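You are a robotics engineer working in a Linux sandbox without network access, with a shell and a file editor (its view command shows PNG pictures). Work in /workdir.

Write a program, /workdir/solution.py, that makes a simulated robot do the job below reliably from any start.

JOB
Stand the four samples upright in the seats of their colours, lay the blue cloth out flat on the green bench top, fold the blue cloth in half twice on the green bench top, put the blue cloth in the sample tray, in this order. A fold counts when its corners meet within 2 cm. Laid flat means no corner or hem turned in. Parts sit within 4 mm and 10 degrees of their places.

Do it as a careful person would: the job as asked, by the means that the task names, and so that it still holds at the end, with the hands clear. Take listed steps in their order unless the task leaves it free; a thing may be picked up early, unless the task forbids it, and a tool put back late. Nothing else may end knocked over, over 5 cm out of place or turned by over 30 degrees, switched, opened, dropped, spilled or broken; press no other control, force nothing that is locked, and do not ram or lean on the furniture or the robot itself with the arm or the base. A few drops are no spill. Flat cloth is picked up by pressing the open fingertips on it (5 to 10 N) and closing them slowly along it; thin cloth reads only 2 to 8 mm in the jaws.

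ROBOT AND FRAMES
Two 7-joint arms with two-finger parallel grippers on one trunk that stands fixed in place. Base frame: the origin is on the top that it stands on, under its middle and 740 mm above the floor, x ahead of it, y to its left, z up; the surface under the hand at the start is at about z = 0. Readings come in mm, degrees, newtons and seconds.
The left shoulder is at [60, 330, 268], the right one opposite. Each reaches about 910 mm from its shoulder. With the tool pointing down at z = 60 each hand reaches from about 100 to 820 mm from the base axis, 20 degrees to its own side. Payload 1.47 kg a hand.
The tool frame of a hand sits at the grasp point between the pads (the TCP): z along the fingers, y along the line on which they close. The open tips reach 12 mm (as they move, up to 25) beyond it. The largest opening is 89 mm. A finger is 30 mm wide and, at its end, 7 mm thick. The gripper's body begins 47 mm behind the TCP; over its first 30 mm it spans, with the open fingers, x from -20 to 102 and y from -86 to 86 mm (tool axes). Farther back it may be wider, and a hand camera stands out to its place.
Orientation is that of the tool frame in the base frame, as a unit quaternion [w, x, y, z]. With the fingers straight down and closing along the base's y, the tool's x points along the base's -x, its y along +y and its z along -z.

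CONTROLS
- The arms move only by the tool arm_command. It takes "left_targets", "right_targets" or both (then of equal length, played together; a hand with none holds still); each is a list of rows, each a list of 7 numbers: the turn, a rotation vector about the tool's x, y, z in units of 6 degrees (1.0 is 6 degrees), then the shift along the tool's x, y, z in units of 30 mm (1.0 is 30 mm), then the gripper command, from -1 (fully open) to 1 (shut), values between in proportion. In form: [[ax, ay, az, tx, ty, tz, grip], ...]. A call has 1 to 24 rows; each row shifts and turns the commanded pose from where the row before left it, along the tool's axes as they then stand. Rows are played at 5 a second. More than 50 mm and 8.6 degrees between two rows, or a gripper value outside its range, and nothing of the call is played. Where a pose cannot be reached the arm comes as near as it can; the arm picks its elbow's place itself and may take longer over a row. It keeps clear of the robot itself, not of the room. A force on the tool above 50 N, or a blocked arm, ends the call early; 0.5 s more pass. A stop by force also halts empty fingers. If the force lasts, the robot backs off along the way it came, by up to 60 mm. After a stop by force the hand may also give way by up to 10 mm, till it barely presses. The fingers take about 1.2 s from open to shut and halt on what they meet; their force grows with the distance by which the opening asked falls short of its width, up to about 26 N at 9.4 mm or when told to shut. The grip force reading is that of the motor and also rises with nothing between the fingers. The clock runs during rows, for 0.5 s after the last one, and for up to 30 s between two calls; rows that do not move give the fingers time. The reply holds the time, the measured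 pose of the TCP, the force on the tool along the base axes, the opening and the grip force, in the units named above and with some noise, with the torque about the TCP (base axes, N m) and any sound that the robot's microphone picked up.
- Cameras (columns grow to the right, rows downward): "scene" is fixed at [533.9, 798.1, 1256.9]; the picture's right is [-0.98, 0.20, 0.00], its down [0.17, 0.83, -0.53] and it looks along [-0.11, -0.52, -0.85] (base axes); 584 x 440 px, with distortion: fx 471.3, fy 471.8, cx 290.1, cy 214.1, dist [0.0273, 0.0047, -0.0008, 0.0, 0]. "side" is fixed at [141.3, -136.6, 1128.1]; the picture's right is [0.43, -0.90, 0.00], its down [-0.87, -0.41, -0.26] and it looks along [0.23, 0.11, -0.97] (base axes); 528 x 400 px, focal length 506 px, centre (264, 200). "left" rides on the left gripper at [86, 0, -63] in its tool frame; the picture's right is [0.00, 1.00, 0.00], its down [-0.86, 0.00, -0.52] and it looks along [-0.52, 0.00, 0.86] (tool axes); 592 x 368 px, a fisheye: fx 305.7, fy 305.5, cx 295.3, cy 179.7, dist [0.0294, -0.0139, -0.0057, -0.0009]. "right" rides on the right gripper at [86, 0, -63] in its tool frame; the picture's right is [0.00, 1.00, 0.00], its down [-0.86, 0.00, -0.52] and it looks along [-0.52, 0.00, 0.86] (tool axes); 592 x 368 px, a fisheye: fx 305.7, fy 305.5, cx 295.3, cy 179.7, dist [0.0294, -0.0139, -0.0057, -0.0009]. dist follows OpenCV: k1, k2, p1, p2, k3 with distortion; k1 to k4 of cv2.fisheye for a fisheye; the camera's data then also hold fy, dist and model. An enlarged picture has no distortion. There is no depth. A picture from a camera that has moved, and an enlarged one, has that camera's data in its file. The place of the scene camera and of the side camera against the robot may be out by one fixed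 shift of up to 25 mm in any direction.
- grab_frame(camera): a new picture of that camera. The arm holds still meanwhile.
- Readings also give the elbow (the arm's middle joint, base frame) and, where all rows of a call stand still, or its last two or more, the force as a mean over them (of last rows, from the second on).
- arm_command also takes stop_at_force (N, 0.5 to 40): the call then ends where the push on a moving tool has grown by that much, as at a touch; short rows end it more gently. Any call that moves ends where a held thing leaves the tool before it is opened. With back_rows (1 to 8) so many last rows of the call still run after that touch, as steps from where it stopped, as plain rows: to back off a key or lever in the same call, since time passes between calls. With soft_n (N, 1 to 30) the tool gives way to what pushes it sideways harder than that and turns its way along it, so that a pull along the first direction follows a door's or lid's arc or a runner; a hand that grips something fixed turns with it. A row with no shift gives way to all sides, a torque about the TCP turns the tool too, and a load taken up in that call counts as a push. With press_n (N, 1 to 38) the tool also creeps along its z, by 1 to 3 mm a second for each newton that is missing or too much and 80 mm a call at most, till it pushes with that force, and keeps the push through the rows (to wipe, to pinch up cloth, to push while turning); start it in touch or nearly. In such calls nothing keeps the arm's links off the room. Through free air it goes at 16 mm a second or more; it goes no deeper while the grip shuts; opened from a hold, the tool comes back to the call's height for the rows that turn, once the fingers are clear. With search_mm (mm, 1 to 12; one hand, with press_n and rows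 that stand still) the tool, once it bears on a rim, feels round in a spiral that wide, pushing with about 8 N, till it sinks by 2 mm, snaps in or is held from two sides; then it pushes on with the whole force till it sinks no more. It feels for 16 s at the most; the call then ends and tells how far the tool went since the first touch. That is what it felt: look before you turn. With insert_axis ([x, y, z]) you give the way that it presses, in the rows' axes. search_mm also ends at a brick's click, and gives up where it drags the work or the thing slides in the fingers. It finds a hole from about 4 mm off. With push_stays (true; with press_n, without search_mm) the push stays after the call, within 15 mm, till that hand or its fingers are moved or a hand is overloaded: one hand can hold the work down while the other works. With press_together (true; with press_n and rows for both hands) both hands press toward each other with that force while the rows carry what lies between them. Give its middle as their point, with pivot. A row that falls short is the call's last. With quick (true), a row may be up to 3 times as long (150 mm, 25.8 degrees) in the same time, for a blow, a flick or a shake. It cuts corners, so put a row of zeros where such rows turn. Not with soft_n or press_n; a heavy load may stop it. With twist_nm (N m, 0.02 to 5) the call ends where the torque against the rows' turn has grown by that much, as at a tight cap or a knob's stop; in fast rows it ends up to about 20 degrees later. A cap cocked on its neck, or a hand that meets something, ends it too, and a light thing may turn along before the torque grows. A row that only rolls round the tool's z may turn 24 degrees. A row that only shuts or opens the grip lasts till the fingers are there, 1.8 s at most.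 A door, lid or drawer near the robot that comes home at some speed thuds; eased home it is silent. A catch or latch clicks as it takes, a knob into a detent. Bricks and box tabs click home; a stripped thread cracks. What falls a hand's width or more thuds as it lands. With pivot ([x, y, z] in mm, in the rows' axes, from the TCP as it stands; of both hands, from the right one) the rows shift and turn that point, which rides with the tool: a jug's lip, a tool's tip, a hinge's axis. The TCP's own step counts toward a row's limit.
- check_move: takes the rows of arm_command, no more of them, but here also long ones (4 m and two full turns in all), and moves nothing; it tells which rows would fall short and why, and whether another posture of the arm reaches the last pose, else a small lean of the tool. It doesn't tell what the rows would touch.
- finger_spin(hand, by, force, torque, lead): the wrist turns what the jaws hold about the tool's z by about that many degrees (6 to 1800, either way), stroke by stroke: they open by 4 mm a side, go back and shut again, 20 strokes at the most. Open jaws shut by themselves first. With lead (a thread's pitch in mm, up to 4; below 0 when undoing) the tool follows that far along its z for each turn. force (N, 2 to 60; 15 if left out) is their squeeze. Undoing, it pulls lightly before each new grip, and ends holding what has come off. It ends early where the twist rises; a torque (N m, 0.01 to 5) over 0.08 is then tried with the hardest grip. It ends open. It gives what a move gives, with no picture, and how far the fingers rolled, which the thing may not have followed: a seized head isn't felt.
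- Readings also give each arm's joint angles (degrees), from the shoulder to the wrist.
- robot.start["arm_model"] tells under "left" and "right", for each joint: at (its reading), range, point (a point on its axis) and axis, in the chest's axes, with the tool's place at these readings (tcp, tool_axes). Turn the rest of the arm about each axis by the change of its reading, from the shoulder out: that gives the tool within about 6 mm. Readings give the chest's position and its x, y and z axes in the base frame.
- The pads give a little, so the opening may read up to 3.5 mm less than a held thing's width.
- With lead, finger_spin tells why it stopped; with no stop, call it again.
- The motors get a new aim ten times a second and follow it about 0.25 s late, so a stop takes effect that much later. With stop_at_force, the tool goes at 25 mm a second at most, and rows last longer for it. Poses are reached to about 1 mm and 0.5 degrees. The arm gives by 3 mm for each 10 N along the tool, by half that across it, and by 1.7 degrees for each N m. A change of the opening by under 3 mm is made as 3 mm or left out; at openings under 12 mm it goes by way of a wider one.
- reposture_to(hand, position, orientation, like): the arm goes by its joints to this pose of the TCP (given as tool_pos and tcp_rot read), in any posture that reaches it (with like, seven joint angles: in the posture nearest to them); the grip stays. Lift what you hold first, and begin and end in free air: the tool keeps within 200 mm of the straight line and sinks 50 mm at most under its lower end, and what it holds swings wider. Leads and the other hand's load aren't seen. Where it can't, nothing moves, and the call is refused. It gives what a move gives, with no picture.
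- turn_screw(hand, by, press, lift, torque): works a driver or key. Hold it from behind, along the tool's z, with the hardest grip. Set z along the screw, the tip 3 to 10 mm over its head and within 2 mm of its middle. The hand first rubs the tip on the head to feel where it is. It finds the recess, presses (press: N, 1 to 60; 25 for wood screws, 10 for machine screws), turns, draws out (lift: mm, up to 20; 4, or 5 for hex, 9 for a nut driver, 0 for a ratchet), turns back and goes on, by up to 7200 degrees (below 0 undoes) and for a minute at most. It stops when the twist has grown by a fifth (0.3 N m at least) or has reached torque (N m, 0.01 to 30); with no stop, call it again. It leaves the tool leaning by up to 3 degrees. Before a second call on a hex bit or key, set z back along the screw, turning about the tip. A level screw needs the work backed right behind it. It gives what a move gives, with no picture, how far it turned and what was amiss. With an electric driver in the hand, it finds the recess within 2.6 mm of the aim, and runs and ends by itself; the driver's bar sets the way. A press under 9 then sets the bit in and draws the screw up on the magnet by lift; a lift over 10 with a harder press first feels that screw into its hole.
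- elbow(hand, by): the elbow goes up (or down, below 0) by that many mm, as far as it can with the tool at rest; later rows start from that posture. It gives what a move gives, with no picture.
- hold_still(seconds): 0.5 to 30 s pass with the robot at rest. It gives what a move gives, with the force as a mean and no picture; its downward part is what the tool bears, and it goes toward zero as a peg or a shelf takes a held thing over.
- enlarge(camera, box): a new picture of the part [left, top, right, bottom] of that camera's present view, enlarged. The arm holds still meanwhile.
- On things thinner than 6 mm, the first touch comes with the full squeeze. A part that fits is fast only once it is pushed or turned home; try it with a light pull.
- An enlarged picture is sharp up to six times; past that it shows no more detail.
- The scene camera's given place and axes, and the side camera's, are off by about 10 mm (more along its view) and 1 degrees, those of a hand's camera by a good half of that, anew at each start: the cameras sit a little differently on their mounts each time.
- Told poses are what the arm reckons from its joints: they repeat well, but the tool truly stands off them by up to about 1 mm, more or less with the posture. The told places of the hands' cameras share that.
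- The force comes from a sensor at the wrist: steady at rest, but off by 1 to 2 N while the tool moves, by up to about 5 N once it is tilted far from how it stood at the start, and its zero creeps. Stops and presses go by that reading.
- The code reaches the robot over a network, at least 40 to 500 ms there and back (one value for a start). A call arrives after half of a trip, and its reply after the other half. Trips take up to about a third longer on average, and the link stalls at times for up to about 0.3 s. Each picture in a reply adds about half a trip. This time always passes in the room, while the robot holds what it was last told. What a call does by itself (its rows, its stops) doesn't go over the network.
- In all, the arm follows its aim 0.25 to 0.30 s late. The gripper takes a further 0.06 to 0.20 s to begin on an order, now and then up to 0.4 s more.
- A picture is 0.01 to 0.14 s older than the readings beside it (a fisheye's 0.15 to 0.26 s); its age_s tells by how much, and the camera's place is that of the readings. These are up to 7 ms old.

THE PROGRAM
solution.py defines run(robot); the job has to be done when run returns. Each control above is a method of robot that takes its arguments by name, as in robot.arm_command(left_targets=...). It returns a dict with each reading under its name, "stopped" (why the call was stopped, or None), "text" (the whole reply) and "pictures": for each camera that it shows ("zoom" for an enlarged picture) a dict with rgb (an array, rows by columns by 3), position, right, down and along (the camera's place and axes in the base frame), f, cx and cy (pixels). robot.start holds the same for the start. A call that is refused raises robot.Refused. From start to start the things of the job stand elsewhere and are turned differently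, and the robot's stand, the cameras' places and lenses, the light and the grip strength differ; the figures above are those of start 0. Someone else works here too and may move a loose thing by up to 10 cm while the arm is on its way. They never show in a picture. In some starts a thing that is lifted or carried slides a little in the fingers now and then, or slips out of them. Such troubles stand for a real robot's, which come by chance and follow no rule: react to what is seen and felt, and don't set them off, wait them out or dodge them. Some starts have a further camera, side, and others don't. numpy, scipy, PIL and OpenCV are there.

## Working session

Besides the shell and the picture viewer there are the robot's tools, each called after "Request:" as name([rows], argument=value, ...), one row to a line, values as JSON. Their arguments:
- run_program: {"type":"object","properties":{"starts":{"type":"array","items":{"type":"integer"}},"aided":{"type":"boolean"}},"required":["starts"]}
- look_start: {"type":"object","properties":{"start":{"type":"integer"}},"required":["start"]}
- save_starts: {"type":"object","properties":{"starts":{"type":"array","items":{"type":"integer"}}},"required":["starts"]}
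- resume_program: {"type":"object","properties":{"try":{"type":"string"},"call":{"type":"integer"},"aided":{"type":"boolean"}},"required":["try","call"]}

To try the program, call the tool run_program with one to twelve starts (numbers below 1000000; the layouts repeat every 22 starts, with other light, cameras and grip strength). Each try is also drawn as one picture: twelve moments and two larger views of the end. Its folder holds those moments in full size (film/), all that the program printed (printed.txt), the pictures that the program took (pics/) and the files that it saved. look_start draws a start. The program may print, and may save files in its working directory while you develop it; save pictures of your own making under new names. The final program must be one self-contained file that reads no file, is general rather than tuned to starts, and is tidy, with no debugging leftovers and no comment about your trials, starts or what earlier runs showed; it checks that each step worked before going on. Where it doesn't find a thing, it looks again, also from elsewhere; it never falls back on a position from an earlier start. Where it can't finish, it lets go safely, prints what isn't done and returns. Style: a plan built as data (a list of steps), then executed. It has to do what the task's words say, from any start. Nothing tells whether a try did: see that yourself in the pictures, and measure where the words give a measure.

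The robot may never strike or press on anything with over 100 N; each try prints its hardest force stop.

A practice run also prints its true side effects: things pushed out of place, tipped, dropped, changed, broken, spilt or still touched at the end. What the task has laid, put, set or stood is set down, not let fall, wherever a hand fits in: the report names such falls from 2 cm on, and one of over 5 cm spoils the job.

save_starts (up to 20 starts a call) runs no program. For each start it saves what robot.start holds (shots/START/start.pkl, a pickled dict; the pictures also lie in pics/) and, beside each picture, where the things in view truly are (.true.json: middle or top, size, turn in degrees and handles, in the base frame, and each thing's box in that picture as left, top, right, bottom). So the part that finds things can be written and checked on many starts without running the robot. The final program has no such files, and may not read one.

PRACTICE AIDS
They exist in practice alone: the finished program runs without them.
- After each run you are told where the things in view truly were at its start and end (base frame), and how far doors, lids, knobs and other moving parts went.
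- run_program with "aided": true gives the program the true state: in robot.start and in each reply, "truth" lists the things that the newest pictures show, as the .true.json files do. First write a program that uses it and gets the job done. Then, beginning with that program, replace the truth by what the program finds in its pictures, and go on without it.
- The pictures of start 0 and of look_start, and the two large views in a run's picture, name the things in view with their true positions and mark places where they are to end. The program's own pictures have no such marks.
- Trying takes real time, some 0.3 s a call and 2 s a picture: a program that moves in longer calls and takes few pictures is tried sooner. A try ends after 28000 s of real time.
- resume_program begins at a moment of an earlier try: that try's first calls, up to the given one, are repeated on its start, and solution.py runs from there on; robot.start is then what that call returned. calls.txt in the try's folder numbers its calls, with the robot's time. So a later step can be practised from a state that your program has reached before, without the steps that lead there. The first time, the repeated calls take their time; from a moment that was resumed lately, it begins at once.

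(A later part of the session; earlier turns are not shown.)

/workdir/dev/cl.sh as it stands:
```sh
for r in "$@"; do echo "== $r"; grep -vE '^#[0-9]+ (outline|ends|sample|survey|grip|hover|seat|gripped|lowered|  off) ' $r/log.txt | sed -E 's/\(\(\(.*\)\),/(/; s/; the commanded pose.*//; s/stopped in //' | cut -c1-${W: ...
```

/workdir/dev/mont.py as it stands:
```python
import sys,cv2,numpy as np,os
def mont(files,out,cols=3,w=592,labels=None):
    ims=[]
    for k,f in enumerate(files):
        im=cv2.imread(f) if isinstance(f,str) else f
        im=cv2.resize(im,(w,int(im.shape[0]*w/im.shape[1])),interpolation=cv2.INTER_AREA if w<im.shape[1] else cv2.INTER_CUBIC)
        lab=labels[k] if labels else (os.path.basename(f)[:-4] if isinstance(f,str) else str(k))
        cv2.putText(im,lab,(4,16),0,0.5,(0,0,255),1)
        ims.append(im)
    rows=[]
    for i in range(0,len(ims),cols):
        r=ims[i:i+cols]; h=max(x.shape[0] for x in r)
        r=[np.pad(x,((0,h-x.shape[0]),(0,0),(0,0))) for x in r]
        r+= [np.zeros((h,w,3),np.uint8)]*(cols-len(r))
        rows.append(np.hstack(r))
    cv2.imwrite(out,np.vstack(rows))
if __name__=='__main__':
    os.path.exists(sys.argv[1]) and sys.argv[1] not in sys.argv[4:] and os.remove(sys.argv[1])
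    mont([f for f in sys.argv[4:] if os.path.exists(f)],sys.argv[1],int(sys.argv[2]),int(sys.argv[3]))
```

```bash
cd /workdir; python dev/cv.py 8 248 runs/040_*; sh dev/cl.sh runs/040_* | grep -vE 'laid|dragged' | sed -E 's/,\[[-0-9,]*\],/ /g'
```

```text
== runs/040_start1
#22 look 0.27 (0.28,61.0)
#27 pinched t61 ([200,-92,28] 10.0)
#34 pinched t73 ([196,-89,29] 3.1)
#43 look 0.30 (0.28,60.0)
#43 DRAG 2@4
#48 pinched t104 ([404,-222,27] 2.9)
#57 look 0.51 (0.49,32.0)
#57 HEM 347 (True,False) 1@96 2@106
#63 pinched t137 ([242,-63,27] 11.5) ([488,-254,26] 7.2)
#70 pinched t148 ([246,-58,26] 10.3)
#77 pinched t159 ([250,-53,26] 3.1)
#87 look 0.61 (0.58,24.0)
#87 HEM 390 (True,True) 3@4 0@4
#92 pinched t192 ([340,111,26] 2.4) ([345,-247,26] 1.60)
#101 look 0.75 (0.71,22.0)
#101 HEM 392 (True,True) 1@50 2@14
#106 pinched t223 ([342,123,26] 2.4) ([385,-233,27] 7.2)
#107   STOPPED row 4 (right hand): the held thing left the tool
#110   TEXT t: 235.3 left_tool_pos: [244.5, 122.2, 29.3] left_tcp_rot: [0.001, 0.708, -0.706, -0.001] left_wrist_force: [0.4, -0.1, -0.2] left_ft_torque: [0.02, 0.06, -0.01] left_opening: 24.8 left_gr
#116 look 0.40 (0.39,44.0)
#116 ENDS 339 2@91 1@53
#122 pinched t259 ([281,93,27] 3.1) ([536,111,26] 9.2)
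#124 stretched t266 ([370,88,408] 2.9) ([369,-228,406] 9.2)
#132 look 0.57 (0.54,33.0)
#132 DRAG 2@1
#137 pinched t292 ([342,-64,26] 8.4)
#146 look 0.40 (0.39,49.0)
#146 ENDS 394 0@5 2@39
#147   TEXT t: 314.8 left_tool_pos: [280.1, -25.2, 447.5] left_tcp_rot: [0.118, 0.97, -0.176, 0.123] left_wrist_force: [-0.1, -0.3, -0.4] left_ft_torque: [0.03, -0.03, 0.0] left_opening: 88.3 left_gra
#148   TEXT t: 317.7 left_tool_pos: [236.9, -53.9, 224.0] left_tcp_rot: [0.058, 0.967, 0.247, 0.027] left_wrist_force: [-0.1, -0.3, -0.4] left_ft_torque: [0.05, -0.01, 0.0] left_opening: 49.6 left_gra
#153 pinched t326 ([230,-84,27] 3.1) ([489,-238,27] 11.2)
#160 pinched t337 ([489,-230,27] 3.6)
#162 stretched t343 ([371,115,408] 2.9) ([370,-256,407] 2.9)
#164   TEXT t: 350.2 left_tool_pos: [257.0, 138.6, 30.1] left_tcp_rot: [-0.002, 1.0, -0.01, 0.0] left_wrist_force: [0.2, 0.0, -0.1] left_ft_torque: [0.0, 0.03, -0.01] left_opening: 32.9 left_grasp_for
#165   TEXT t: 351.7 left_tool_pos: [257.4, 142.4, 65.1] left_tcp_rot: [-0.003, 1.0, -0.011, 0.0] left_wrist_force: [0.1, -0.1, 0.0] left_ft_torque: [0.03, 0.02, -0.01] left_opening: 53.5 left_grasp_f
#170 look 0.45 (0.44,25.0)
#170 ENDS 434 2@54 0@16
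#175 pinched t369 ([253,97,26] 2.9) ([258,-225,27] 11.5)
#182 pinched t380 ([256,-218,27] 3.1)
#184 stretched t385 ([372,109,408] 2.9) ([372,-249,406] 3.1)
#187 CRASH Traceback (most recent call last):
  File "solution.py", line 1171, in run
    try: _run(_Proxy(robot))
         ~~~~^^^^^^^^^^^^^^^
  File "solution.py", line 1124, in trial
    cw.spread(); LOG('FLAT')
    ~~~~~~~~~^^
  File "solution.py", line 1058, in spread
    raise Failure('the cloth does not lie flat')
<run_path>.Failure: the cloth does not lie flat

#187 END real 1141
== runs/040_start3
#22 look 0.23 (0.23,67.0)
#27 pinched t60 ([187,-6,28] 4.3)
#36 look 0.27 (0.25,49.0)
#36 DRAG 2@14
#41 pinched t92 ([421,-187,27] 11.5)
#48 pinched t104 ([427,-191,27] 11.5)
#55 pinched t114 ([432,-196,27] 4.0)
#58   short 8 right [509,-257,34.9,227] [3,17,6,133,-4,30,-35]
#64 look 0.36 (0.35,40.0)
#64 ENDS 349 0@15 2@39
#69 pinched t147 ([352,-51,26] 2.9) ([511,-245,30] 9.5)
#71 stretched t152 ([371,86,408] 3.2) ([370,-226,406] 3.6)
#79 look 0.54 (0.52,43.0)
#79 ENDS 351 1@34 2@59
#84 pinched t178 ([383,45,26] 2.3) ([536,-172,27] 10.4)
#91 pinched t189 ([537,-165,26] 5.6)
#93 stretched t194 ([371,74,408] 2.0) ([369,-212,405] 5.2)
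#101 look 0.63 (0.60,42.0)
#101 ENDS 368 0@16 2@26
#106 pinched t221 ([393,81,26] 2.9) ([265,-152,26] 4.0)
#108 stretched t226 ([371,84,407] 3.2) ([371,-224,406] 4.0)
#116 look 0.52 (0.50,34.0)
#116 ENDS 301 1@45 2@5
#121 pinched t251 ([372,12,27] 3.6) ([523,-205,27] 4.9)
#123 stretched t256 ([370,76,408] 2.3) ([370,-213,406] 3.6)
#131 look 0.64 (0.61,32.0)
#131 DRAG 0@16
#136 pinched t282 ([418,115,26] 2.9)
#145 look 0.42 (0.41,35.0)
#145 ENDS 428 2@23 0@33
#150 pinched t312 ([285,-31,27] 3.2) ([509,-261,26] 8.5)
#152 stretched t318 ([369,118,408] 3.2) ([369,-256,407] 7.9)
#160 look 0.43 (0.42,29.0)
#160 ENDS 335 3@1 0@27
#165 pinched t342 ([411,-9,26] 2.3) ([511,-234,26] 2.9)
#167 stretched t347 ([369,77,407] 2.3) ([368,-217,408] 2.9)
#170 CRASH Traceback (most recent call last):
  File "solution.py", line 1171, in run
    try: _run(_Proxy(robot))
         ~~~~^^^^^^^^^^^^^^^
  File "solution.py", line 1124, in trial
    cw.spread(); LOG('FLAT')
    ~~~~~~~~~^^
  File "solution.py", line 1058, in spread
    raise Failure('the cloth does not lie flat')
<run_path>.Failure: the cloth does not lie flat

#170 END real 1101
== runs/040_start4
#22 look 0.26 (0.26,66.0)
#27 pinched t67 ([149,-131,28] 5.9)
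#36 look 0.26 (0.25,53.0)
#36 DRAG 2@2
#41 pinched t101 ([390,-245,26] 2.4)
#50 look 0.42 (0.41,36.0)
#50 ENDS 433 0@3 2@31
#55 pinched t135 ([256,-54,26] 4.9) ([510,-258,26] 3.8)
#57 stretched t142 ([368,136,409] 2.1) ([370,-278,410] 3.1)
#65 look 0.46 (0.44,28.0)
#65 ENDS 247 1@59 2@4
#70 pinched t170 ([410,-93,26] 2.4) ([537,-270,27] 3.5)
#72 stretched t176 ([369,57,408] 2.4) ([368,-200,407] 3.5)
#80 look 0.68 (0.66,31.0)
#80 ENDS 453 0@5 2@10
#85 pinched t206 ([472,152,26] 2.1) ([262,-119,26] 5.6)
#87 stretched t212 ([369,134,408] 2.4) ([369,-275,409] 3.8)
#95 look 0.45 (0.45,27.0)
#95 ENDS 344 1@46 2@10
#100 pinched t240 ([405,-23,26] 3.5) ([502,-263,27] 5.9)
#102 stretched t246 ([369,79,408] 2.4) ([370,-220,407] 3.1)
#110 look 0.78 (0.74,29.0)
#110 ENDS 352 3@59 1@57
#115 pinched t277 ([284,104,26] 3.1) ([427,-105,26] 4.9)
#117 stretched t283 ([370,84,408] 2.8) ([369,-222,408] 2.4)
#125 look 0.62 (0.60,34.0)
#125 ENDS 341 2@4 1@102
#130 pinched t313 ([522,96,26] 3.1) ([366,-99,27] 11.5)
#137 pinched t325 ([374,-100,27] 2.4)
#139 stretched t331 ([370,74,407] 3.1) ([371,-214,408] 2.4)
#148 look 0.64 (0.61,31.0)
#148 DRAG 3@59
#153 pinched t365 ([406,-79,27] 9.4)
#157 CRASH Traceback (most recent call last):
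  File "solution.py", line 1171, in run
    try: _run(_Proxy(robot))
         ~~~~^^^^^^^^^^^^^^^
  File "solution.py", line 1124, in trial
    cw.spread(); LOG('FLAT')
    ~~~~~~~~~^^
  File "solution.py", line 1058, in spread
    raise Failure('the cloth does not lie flat')
<run_path>.Failure: the cloth does not lie flat

#157 END real 1072
== runs/040_start7
#22 look 0.29 (0.29,53.0)
#27 pinched t60 ([192,-118,29] 4.0)
#36 look 0.31 (0.30,43.0)
#36 DRAG 3@1
#41 pinched t91 ([417,-164,26] 2.0)
#50 look 0.47 (0.46,57.0)
#50 ENDS 410 1@4 3@55
#55 pinched t121 ([273,-30,27] 4.4) ([483,-256,27] 2.9)
#57 stretched t127 ([370,115,409] 4.4) ([370,-257,408] 2.9)
#59   TEXT t: 134.0 left_tool_pos: [244.9, 139.7, 29.7] left_tcp_rot: [0.001, -0.281, 0.96, 0.001] left_wrist_force: [-0.1, -0.8, 0.0] left_ft_torque: [0.1, -0.04, 0.0] left_opening: 42.8 left_grasp_f
#65 look 0.61 (0.58,30.0)
#65 HEM 324 (False,True) 3@40 0@2
#70 pinched t154 ([437,21,26] 2.0) ([308,-236,26] 2.0)
#79 look 0.76 (0.72,40.0)
#79 HEM 315 (False,True) 3@40 0@4
#84 pinched t186 ([526,121,26] 5.6) ([530,-158,26] 2.0)
#93 look 0.87 (0.82,34.0)
#93 HEM 252 (False,True) 3@79 0@2
#99 pinched t222 ([526,109,26] 2.0) ([534,-108,26] 2.0)
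#110 look 0.78 (0.74,44.0)
#110 HEM 237 (True,False) 0@2 1@64
#115 pinched t258 ([351,94,26] 2.0) ([551,109,27] 2.0)
#125 look 0.87 (0.82,36.0)
#125 HEM 375 (True,True) 3@11 0@6
#130 pinched t291 ([200,-31,26] 2.0) ([542,-70,27] 2.3)
#133   TEXT t: 301.5 left_tool_pos: [230.1, 121.6, 29.7] left_tcp_rot: [0.001, -0.706, 0.708, 0.004] left_wrist_force: [0.2, -0.3, -0.5] left_ft_torque: [0.07, 0.02, -0.01] left_opening: 32.8 left_gra
#139 look 0.77 (0.73,27.0)
#139 HEM 382 (True,True) 3@14 0@6
#144 pinched t322 ([255,120,27] 2.3) ([257,-230,26] 2.0)
#148 CRASH Traceback (most recent call last):
  File "solution.py", line 1171, in run
    try: _run(_Proxy(robot))
         ~~~~^^^^^^^^^^^^^^^
  File "solution.py", line 1124, in trial
    cw.spread(); LOG('FLAT')
    ~~~~~~~~~^^
  File "solution.py", line 1058, in spread
    raise Failure('the cloth does not lie flat')
<run_path>.Failure: the cloth does not lie flat

#148 END real 923
```

View /workdir/v/m.png

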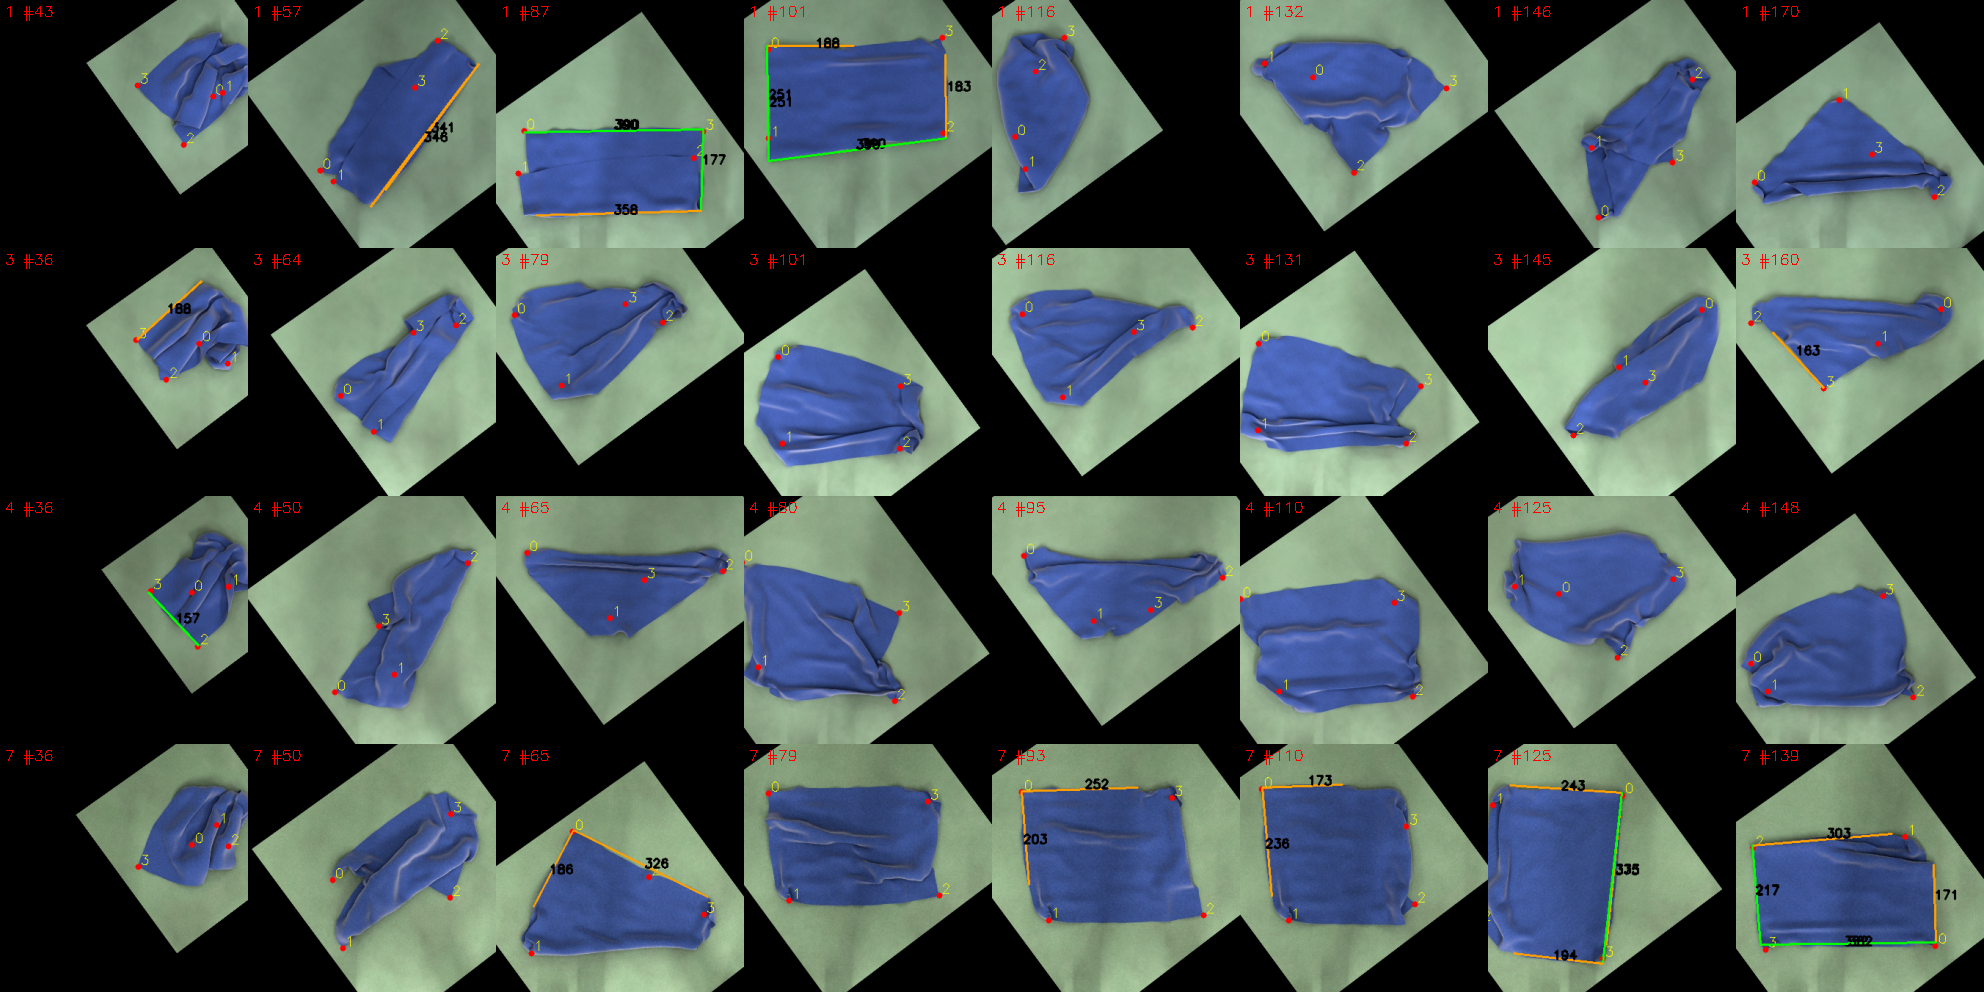

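```bash
cd /workdir && ls runs/040_start{1,3,4,7}/film | tr '\n' ' '; grep -h -E 'stretched|laid' runs/040_start{1,3,4,7}/log.txt | awk '{printf "%s %s; ", $2,$3}'; python dev/mont.py v/m.png 4 480 runs/007_start{0,14,6,20}/p*hang.png runs/011_start0/p*_s.png runs/011_start0/p*_v.png
```

```text
runs/040_start1/film: 00_0s.png 01_24s.png 02_50s.png 03_73s.png 04_98s.png 05_116s.png 06_148s.png 07_179s.png 08_223s.png 09_281s.png 10_332s.png 11_394s.png  runs/040_start3/film: 00_0s.png 01_18s.png 02_50s.png 03_66s.png 04_86s.png 05_109s.png 06_134s.png 07_173s.png 08_208s.png 09_245s.png 10_308s.png 11_356s.png  runs/040_start4/film: 00_0s.png 01_19s.png 02_52s.png 03_72s.png 04_94s.png 05_119s.png 06_147s.png 07_184s.png 08_217s.png 09_261s.png 10_324s.png 11_377s.png  runs/040_start7/film: 00_0s.png 01_18s.png 02_49s.png 03_66s.png 04_86s.png 05_103s.png 06_132s.png 07_163s.png 08_195s.png 09_231s.png 10_294s.png 11_333s.png laid t170; laid t200; laid t233; stretched t266; laid t271; stretched t343; laid t348; stretched t385; laid t390; stretched t152; laid t157; stretched t194; laid t200; stretched t226; laid t231; stretched t256; laid t261; stretched t318; laid t322; stretched t347; laid t353; stretched t142; laid t147; stretched t176; laid t182; stretched t212; laid t217; stretched t246; laid t251; stretched t283; laid t288; stretched t331; laid t338; stretched t127; laid t132; laid t163; laid t195; laid t232; laid t268; laid t300; laid t330; 
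```

View /workdir/v/m.png

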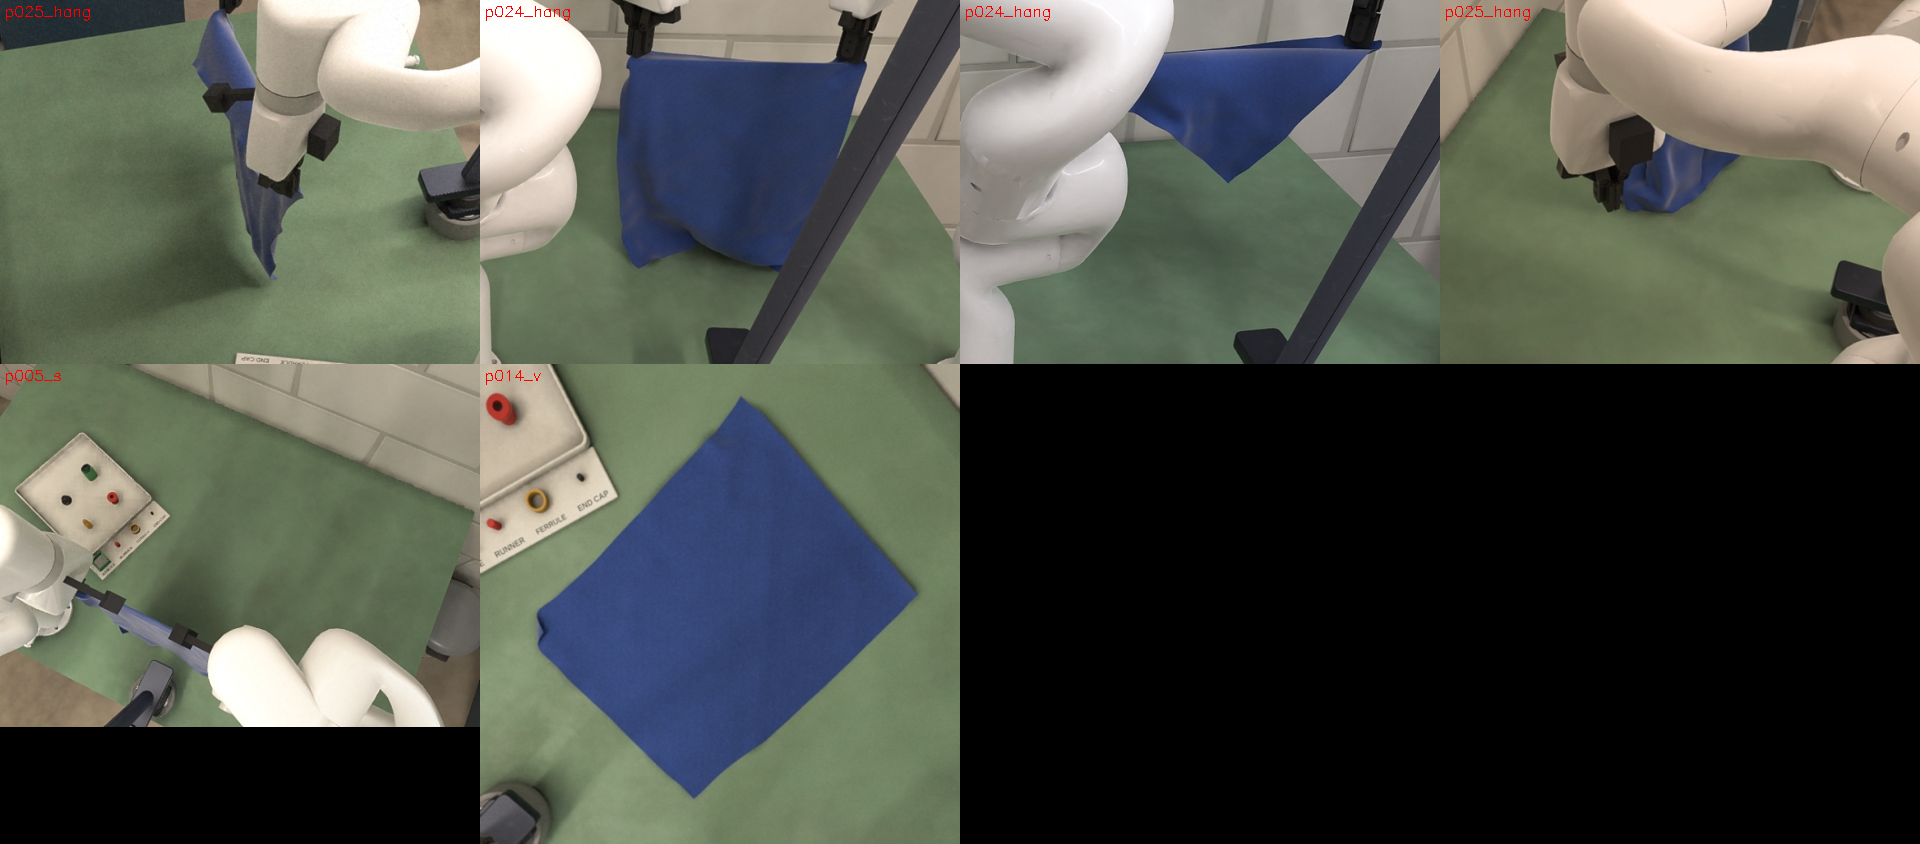

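```bash
cd /workdir && ls && wc -l src/* && cat src/a_base.py src/b_arms.py
```

```text
build.sh
dev
pics
runs
shots
solution.py
src
start0
v
  162 src/a_base.py
  140 src/b_arms.py
  132 src/c_tray.py
  250 src/d_samples.py
   98 src/e_shape.py
  335 src/f_cloth.py
   56 src/hook.py
 1173 total
"""Seats four samples, lays a cloth flat, folds it twice and puts it in the sample tray.

Lengths are in mm, angles in degrees, places in the robot's base frame. Everything is
measured with the left hand's camera, whose mount is calibrated on the tray first.
"""
import re
from collections import namedtuple
from functools import cached_property
from itertools import combinations, product

import cv2
import numpy as np
from scipy.optimize import least_squares
from scipy.spatial.transform import Rotation


class Failure(Exception):
    """A step cannot be finished."""


# ---------------------------------------------------------------- geometry

DOWN = np.diag([-1.0, 1.0, -1.0])
UP = np.array([0.0, 0.0, 1.0])


def norm(v):
    return np.linalg.norm(v, axis=-1)


def unit(v):
    return np.asarray(v, float) / norm(v)


def wrap(angle, period=360):
    return (angle + period / 2) % period - period / 2


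def heading(v):
    return np.degrees(np.arctan2(v[1], v[0]))


def toward(angle):
    return np.stack([np.cos(np.radians(angle)), np.sin(np.radians(angle))], -1)


def across(v):
    return np.array([-v[1], v[0]])


def turned(points, angle):
    return np.asarray(points, float) @ toward(np.array([angle, angle + 90]))


def at(xy, z):
    xy = np.asarray(xy, float)[..., :2]
    return np.concatenate([xy, np.full(xy.shape[:-1] + (1,), float(z))], -1)


def spin(vector):
    return Rotation.from_rotvec(vector, degrees=True).as_matrix()


def ramp(value, low, high):
    return np.clip((value - low) / (high - low), 0, 1)


def pointing(yaw, pitch=0.0):
    """Fingers down, the camera's side facing yaw + 180 and raised by pitch."""
    return spin(yaw * UP) @ spin([0, pitch, 0]) @ DOWN


def leaning(yaw, side, lean):
    """Fingers down, the finger on the given side raised by lean."""
    return spin(lean * at(-across(side), 0)) @ pointing(yaw)


def yaw_and_lean(rotation):
    axis = np.cross(-UP, rotation[:, 2])
    lean = axis / (norm(axis) + 1e-12) * np.degrees(np.arctan2(norm(axis), -rotation[2, 2]))
    return heading((spin(-lean) @ rotation @ DOWN)[:, 0]), lean


# ---------------------------------------------------------------- pictures

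class View:
    """A picture with its camera; mount (turn, shift in the camera's axes) corrects the told pose."""

    def __init__(self, picture, mount=np.zeros(6)):
        self.picture = picture
        self.rgb = picture['rgb']
        told = np.array([picture['right'], picture['down'], picture['along']], float).T
        self.axes = told @ spin(mount[:3])
        self.eye = np.array(picture['position'], float) + told @ mount[3:]
        self.focal = np.array([picture['f'], picture.get('fy', picture['f'])])
        self.centre = np.array([picture['cx'], picture['cy']])
        self.fisheye = picture['dist'] if picture.get('model') == 'fisheye' else None

    def pixels(self, points):
        q = (np.asarray(points, float) - self.eye) @ self.axes
        if self.fisheye is None:
            return q[..., :2] / np.maximum(q[..., 2:], 1e-3) * self.focal + self.centre
        radius = norm(q[..., :2]) + 1e-9
        angle = np.arctan2(radius, q[..., 2])
        bent = angle * np.polyval([*self.fisheye[::-1], 1], angle ** 2)
        return q[..., :2] * (bent / radius)[..., None] * self.focal + self.centre

    def cast(self, points, z):
        """Where the lines of sight through the points meet the level z."""
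        ray = np.asarray(points, float) - self.eye
        return self.eye[:2] + ray[..., :2] * (z - self.eye[2]) / ray[..., 2:]

    def plan(self, grid, z, image=None):
        """The picture, or an image of its size, laid out on a grid at the level z."""
        uv = self.pixels(at(grid.points(), z)).astype(np.float32)
        return cv2.remap(self.rgb if image is None else image, uv[..., 0], uv[..., 1], cv2.INTER_LINEAR)


class Grid:
    """A square raster on the bench; columns run along x, rows along y."""

    def __init__(self, centre, half, step):
        self.step = step
        self.size = 2 * int(np.ceil(half / step)) + 1
        self.origin = np.asarray(centre, float)[:2] - self.size // 2 * step

    def points(self):
        return self.place(np.stack(np.meshgrid(*[np.arange(self.size)] * 2), -1))

    def place(self, cell):
        return self.origin + np.asarray(cell) * self.step

    def cell(self, xy):
        return (np.asarray(xy)[..., :2] - self.origin) / self.step

    def fill(self, *polygons):
        mask = np.zeros((self.size, self.size), np.uint8)
        for polygon in polygons:
            cv2.fillPoly(mask, [np.round(self.cell(polygon) * 16).astype(np.int32)], 1, shift=4)
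        return mask

    def peak(self, score):
        """The place, finer than a cell, and the height of a score's maximum."""
        inner = score[1:-1, 1:-1]
        row, column = np.add(np.unravel_index(inner.argmax(), inner.shape), 1)
        lines = score[row, column - 1:column + 2], score[row - 1:row + 2, column]
        fine = [np.clip((c - a) / (4 * b - 2 * a - 2 * c + 1e-9), -0.5, 0.5) for a, b, c in lines]
        return self.place(np.add([column, row], fine)), float(score[row, column])


def depth_inside(mask, step):
    """Signed distance to a mask's border, positive inside."""
    inside, outside = (cv2.distanceTransform(m, cv2.DIST_L2, 5) for m in (mask, 1 - mask))
    return np.where(mask > 0, inside - 0.5, 0.5 - outside) * step


def hull(points):
    return cv2.convexHull(np.asarray(points, np.float32))[:, 0].astype(float)


def correlate(image, template):
    return cv2.filter2D(image, -1, template.astype(np.float32), borderType=cv2.BORDER_CONSTANT)


# ---------------------------------------------------------------- the arms

HANDS = ('left', 'right')
SIDE = {'left': 1, 'right': -1}
SHOULDER = {'left': np.array([60.0, 330.0]), 'right': np.array([60.0, -330.0])}
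CAMERA = np.array([86.0, 0.0, -63.0])
WIDE = 89

# A point on a hand's way; what is None stays as it is.
Way = namedtuple('Way', 'place rotation opening', defaults=(None, None, None))


def tip_reach(opening):
    """How far the fingertips stand beyond the TCP."""
    return 12 + 13 * np.sqrt(max(0, 1 - (opening / WIDE) ** 2))


def wrist(hand, place, rotation):
    """The wrist's offset from the shoulder, seen from above."""
    return (place - 247 * rotation[:, 2])[:2] - SHOULDER[hand]


def twist(hand, place, rotation):
    """How far the wrist is turned from the middle of its range, where the camera faces outward."""
    return wrap(yaw_and_lean(rotation)[0] - heading(wrist(hand, place, rotation)) - 180)


def posed(state):
    return spin(state[4:7]) @ pointing(state[3])


def row(start, end):
    """The robot's row that leads from one state (place, yaw, lean, opening) to the next."""
    rotation = posed(start)
    turn = Rotation.from_matrix(rotation.T @ posed(end)).as_rotvec(degrees=True)
    return np.r_[turn / 6, (end - start)[:3] @ rotation / 30, np.clip(1 - 2 * end[7] / WIDE, -1, 1)].tolist()


class Arms:
    """Turns ways through the base frame into the robot's rows and keeps its latest readings."""

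    def __init__(self, robot):
        self.robot = robot
        self.readings = robot.start
        self.asked = {hand: self.opening(hand) for hand in HANDS}
        self.ahead = {}

    def place(self, hand):
        return np.array(self.readings[hand + '_tool_pos'], float)

    def rotation(self, hand):
        return Rotation.from_quat(np.roll(self.readings[hand + '_tcp_rot'], -1)).as_matrix()

    def opening(self, hand):
        return self.readings[hand + '_opening']

    def states(self, hand, ways):
        """Place, yaw, lean and opening along the ways, the yaw kept clear of the wrist's stop."""
        place, rotation = self.place(hand), self.rotation(hand)
        yaw, lean = yaw_and_lean(rotation)
        bearing = heading(wrist(hand, place, rotation))
        rough = bearing + 180 + SIDE[hand] * self.readings[hand + '_joint angles'][6]
        states = [np.r_[place, rough + wrap(yaw - rough), lean, self.asked[hand]]]
        for way in ways:
            state = states[-1].copy()
            if way.place is not None:
                state[:3] = way.place
            if way.rotation is not None:
                state[4:7] = yaw_and_lean(way.rotation)[1]
                state[3] = (heading(wrist(hand, state[:3], way.rotation)) + 180
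                            + twist(hand, state[:3], way.rotation))
            if way.opening is not None:
                state[7] = way.opening
            states.append(state)
        return np.array(states)

    def move(self, ways, step=45, rows=1, **options):
        """Plays equally many ways for each hand named, and returns why it stopped early, or None.

        Each call starts from the measured poses; the ways that were not played are left in self.ahead.
        """
        self.ahead = {hand: [Way(s[:3], posed(s), s[7]) for s in self.states(hand, some)[1:]]
                      for hand, some in ways.items()}
        while any(self.ahead.values()):
            paths = {hand: self.states(hand, some) for hand, some in self.ahead.items()}
            legs = np.diff(list(paths.values()), axis=1)
            needed = np.maximum(norm(legs[..., :3]) / step, (abs(legs[..., 3]) + norm(legs[..., 4:7])) / 8.4)
            counts = np.maximum(np.ceil(needed.max(0) - 0.01), rows).astype(int)
            targets = {}
            for hand, path in paths.items():
                fine = [path[0]] + [s for a, b, n in zip(path, path[1:], counts) for s in np.linspace(a, b, n + 1)[1:]]
                targets[hand + '_targets'] = [row(a, b) for a, b in zip(fine, fine[1:25])]
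                self.asked[hand] = fine[:25][-1][7]
            self.readings = self.robot.arm_command(**targets, **options)
            stop = re.search(r'row (\d+)', self.readings['stopped'] or '')
            played = np.sum(np.cumsum(counts) <= (int(stop[1]) - 1 if stop else 24))
            self.ahead = {hand: some[played:] for hand, some in self.ahead.items()}
            CHECK(self, paths, options)  #dev
            if self.readings['stopped']:
                return self.readings['stopped']
        return None

    def go(self, hand, *ways, **options):
        return self.move({hand: ways}, **options)

    def shift(self, hand, by, opening=None, **options):
        return self.go(hand, Way(self.place(hand) + by, opening=opening), **options)

    def settle(self, goals, within):
        """Corrects what the hands lack of their goals, and returns how far off they stay."""
        for tries_left in (3, 2, 1, 0):
            error = max(norm((self.place(hand) - goal.place) * [1, 1, 0.5]) for hand, goal in goals.items())
            if error <= within or not tries_left:
                return error
            self.move({hand: [goal, Way()] for hand, goal in goals.items()}, step=25)

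    def arc(self, hand, goal, height, legs=6):
        """Ways up to a safe height, round the shoulder and down to the goal."""
        start = self.place(hand)
        ends = np.array([[norm(p[:2] - SHOULDER[hand]), heading(p[:2] - SHOULDER[hand]), max(p[2], height)]
                         for p in (start, goal.place)])
        states = self.states(hand, [goal])
        ways = [Way(at(start, ends[0, 2]))]
        for part in np.linspace(0, 1, legs + 1)[1:]:
            radius, bearing, z = ends[0] + part * (ends[1] - ends[0])
            state = states[0] + part * (states[1] - states[0])
            ways.append(Way(at(SHOULDER[hand] + radius * toward(bearing), z), posed(state)))
        return ways + [goal]

    def travel(self, goals, height, within=4):
        self.move({hand: self.arc(hand, goal, height) for hand, goal in goals.items()})
        return self.settle(goals, within)

    def picture(self, camera, box=None):
        self.readings = self.robot.hold_still(seconds=0.5)
        if box is None:
            return self.robot.grab_frame(camera=camera)['pictures'][camera]
        return self.robot.enlarge(camera=camera, box=box)['pictures']['zoom']
```

```bash
cd /workdir && cat src/e_shape.py
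```

```text
# ---------------------------------------------------------------- seeing the cloth

LENGTH, BREADTH = 383, 309

# place, the way into the cloth, and the angle that the cloth fills round it, nearby and farther out
Corner = namedtuple('Corner', 'place inward near_angle far_angle index')
# its ends, anticlockwise, the outline along it, its length, and which of its ends are corners
Hem = namedtuple('Hem', 'ends points length cornered')


class Shape:
    """The cloth's outline on the bench; it runs anticlockwise, and is empty if no cloth is in view."""

    def __init__(self, view, level=2):
        self.grid = Grid([300, -100], 400, 1.5)
        r, g, b = np.moveaxis(cv2.GaussianBlur(view.rgb.astype(np.float32), (0, 0), 0.8), -1, 0)
        blue = view.plan(self.grid, level, (b - g) / (r + g + b + 30))
        x, y = np.moveaxis(self.grid.points(), -1, 0)
        clear_of_mast = (x > 80) | (y < -60) & (x > -40)
        mask = cv2.morphologyEx(np.uint8((blue > 0.03) & clear_of_mast), cv2.MORPH_OPEN, np.ones((3, 3)))
        contours = cv2.findContours(mask, cv2.RETR_EXTERNAL, cv2.CHAIN_APPROX_NONE)[0]
        outlines = [self.grid.place(c[::-1, 0]) for c in contours if cv2.contourArea(c) > 2000]
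        self.outline = max(outlines, key=lambda o: self.grid.fill(o)[blue > 0.12].sum(), default=np.zeros((0, 2)))
        self.mask = self.grid.fill(self.outline) if outlines else 0 * mask
        self.body = self.grid.points()[self.mask > 0]
        self.spread = len(self.body) * self.grid.step ** 2 / (LENGTH * BREADTH)

    def sample(self, image, points):
        column, row = np.moveaxis(np.clip(np.round(self.grid.cell(points)).astype(int), 0, self.grid.size - 1), -1, 0)
        return image[row, column]

    def angles(self, radius):
        """The angle that the cloth fills within a radius, at each point of the outline."""
        disc = norm(Grid([0, 0], radius, self.grid.step).points()) <= radius
        return 360 * self.sample(correlate(self.mask.astype(np.float32), disc / disc.sum()), self.outline)

    @cached_property
    def corners(self):
        near, far = self.angles(24), self.angles(50)
        found = []
        for index in np.argsort(near):
            place = self.outline[index]
            if near[index] < 150 and all(norm(place - corner.place) > 30 for corner in found):
                inward = unit(self.body[norm(self.body - place) < 40].mean(0) - place)
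                found.append(Corner(place, inward, near[index], far[index], index))
        return found

    def straight_run(self, corner, sense):
        """The outline from just past a corner on, forward or back, as far as it runs straight."""
        points = np.roll(self.outline, -corner.index, 0)[sense * np.arange(len(self.outline) // 2)]
        points = points[np.argmax(norm(points - corner.place) > 22):]
        for end in range(10, len(points), 2):
            bow = abs((points[:end] - points[0]) @ across(unit(points[end] - points[0])))
            if bow.max() > 5 + 0.025 * norm(points[end] - points[0]):
                return points[:max(bow.argmax(), end - 25) + 1]
        return points

    def hems(self):
        """The straight edges that begin at what looks like one of the cloth's own corners."""
        square = []
        for corner in self.corners:
            runs = [self.straight_run(corner, sense) for sense in (1, -1)]
            if min(norm(run[-1] - run[0]) for run in runs) > 50:
                ways = [unit(run[:70][-1] - run[0]) for run in runs]
                if abs(wrap(heading(ways[1]) - heading(ways[0]) - 92)) < 17:
                    tip = runs[0][0] + ways[0] * np.linalg.solve(np.transpose(ways), runs[1][0] - runs[0][0])[0]
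                    square.append((tip, runs))
        hems = []
        for tip, runs in square:
            for run, sense in zip(runs, (1, -1)):
                others = [other for other, _ in square if norm(other - run[-1]) < 35]
                ends = [tip, others[0] if others else run[-1]]
                hems.append(Hem(ends[::sense], run, norm(ends[1] - tip), [True, bool(others)][::sense]))
        return hems

    def quad(self):
        """Where the four straight lines that fit the outline best meet, anticlockwise."""
        points = cv2.boxPoints(cv2.minAreaRect(self.outline.astype(np.float32))).astype(float)
        for width in (45, 15, 6):
            lines = []
            for a, b in zip(points, np.roll(points, -1, 0)):
                along, aside = ((self.outline - a) @ np.array([unit(b - a), across(unit(b - a))]).T).T
                near = self.outline[(abs(aside) < width) & (along > 15) & (along < norm(b - a) - 15)]
                fit = cv2.fitLine(np.vstack([near, a, b]).astype(np.float32), cv2.DIST_HUBER, 2, 0.01, 0.01)[:, 0]
                lines.append(np.r_[across(fit[:2]), -across(fit[:2]) @ fit[2:]])
            meets = np.cross(lines, np.roll(lines, 1, 0))
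            points = meets[:, :2] / meets[:, 2:]
        return points

    def shortfall(self, points):
        """How far the points lie from the outline."""
        return norm(np.asarray(points)[:, None] - self.outline).min(1)


def sides(quad):
    return norm(np.roll(quad, -1, 0) - quad)
```

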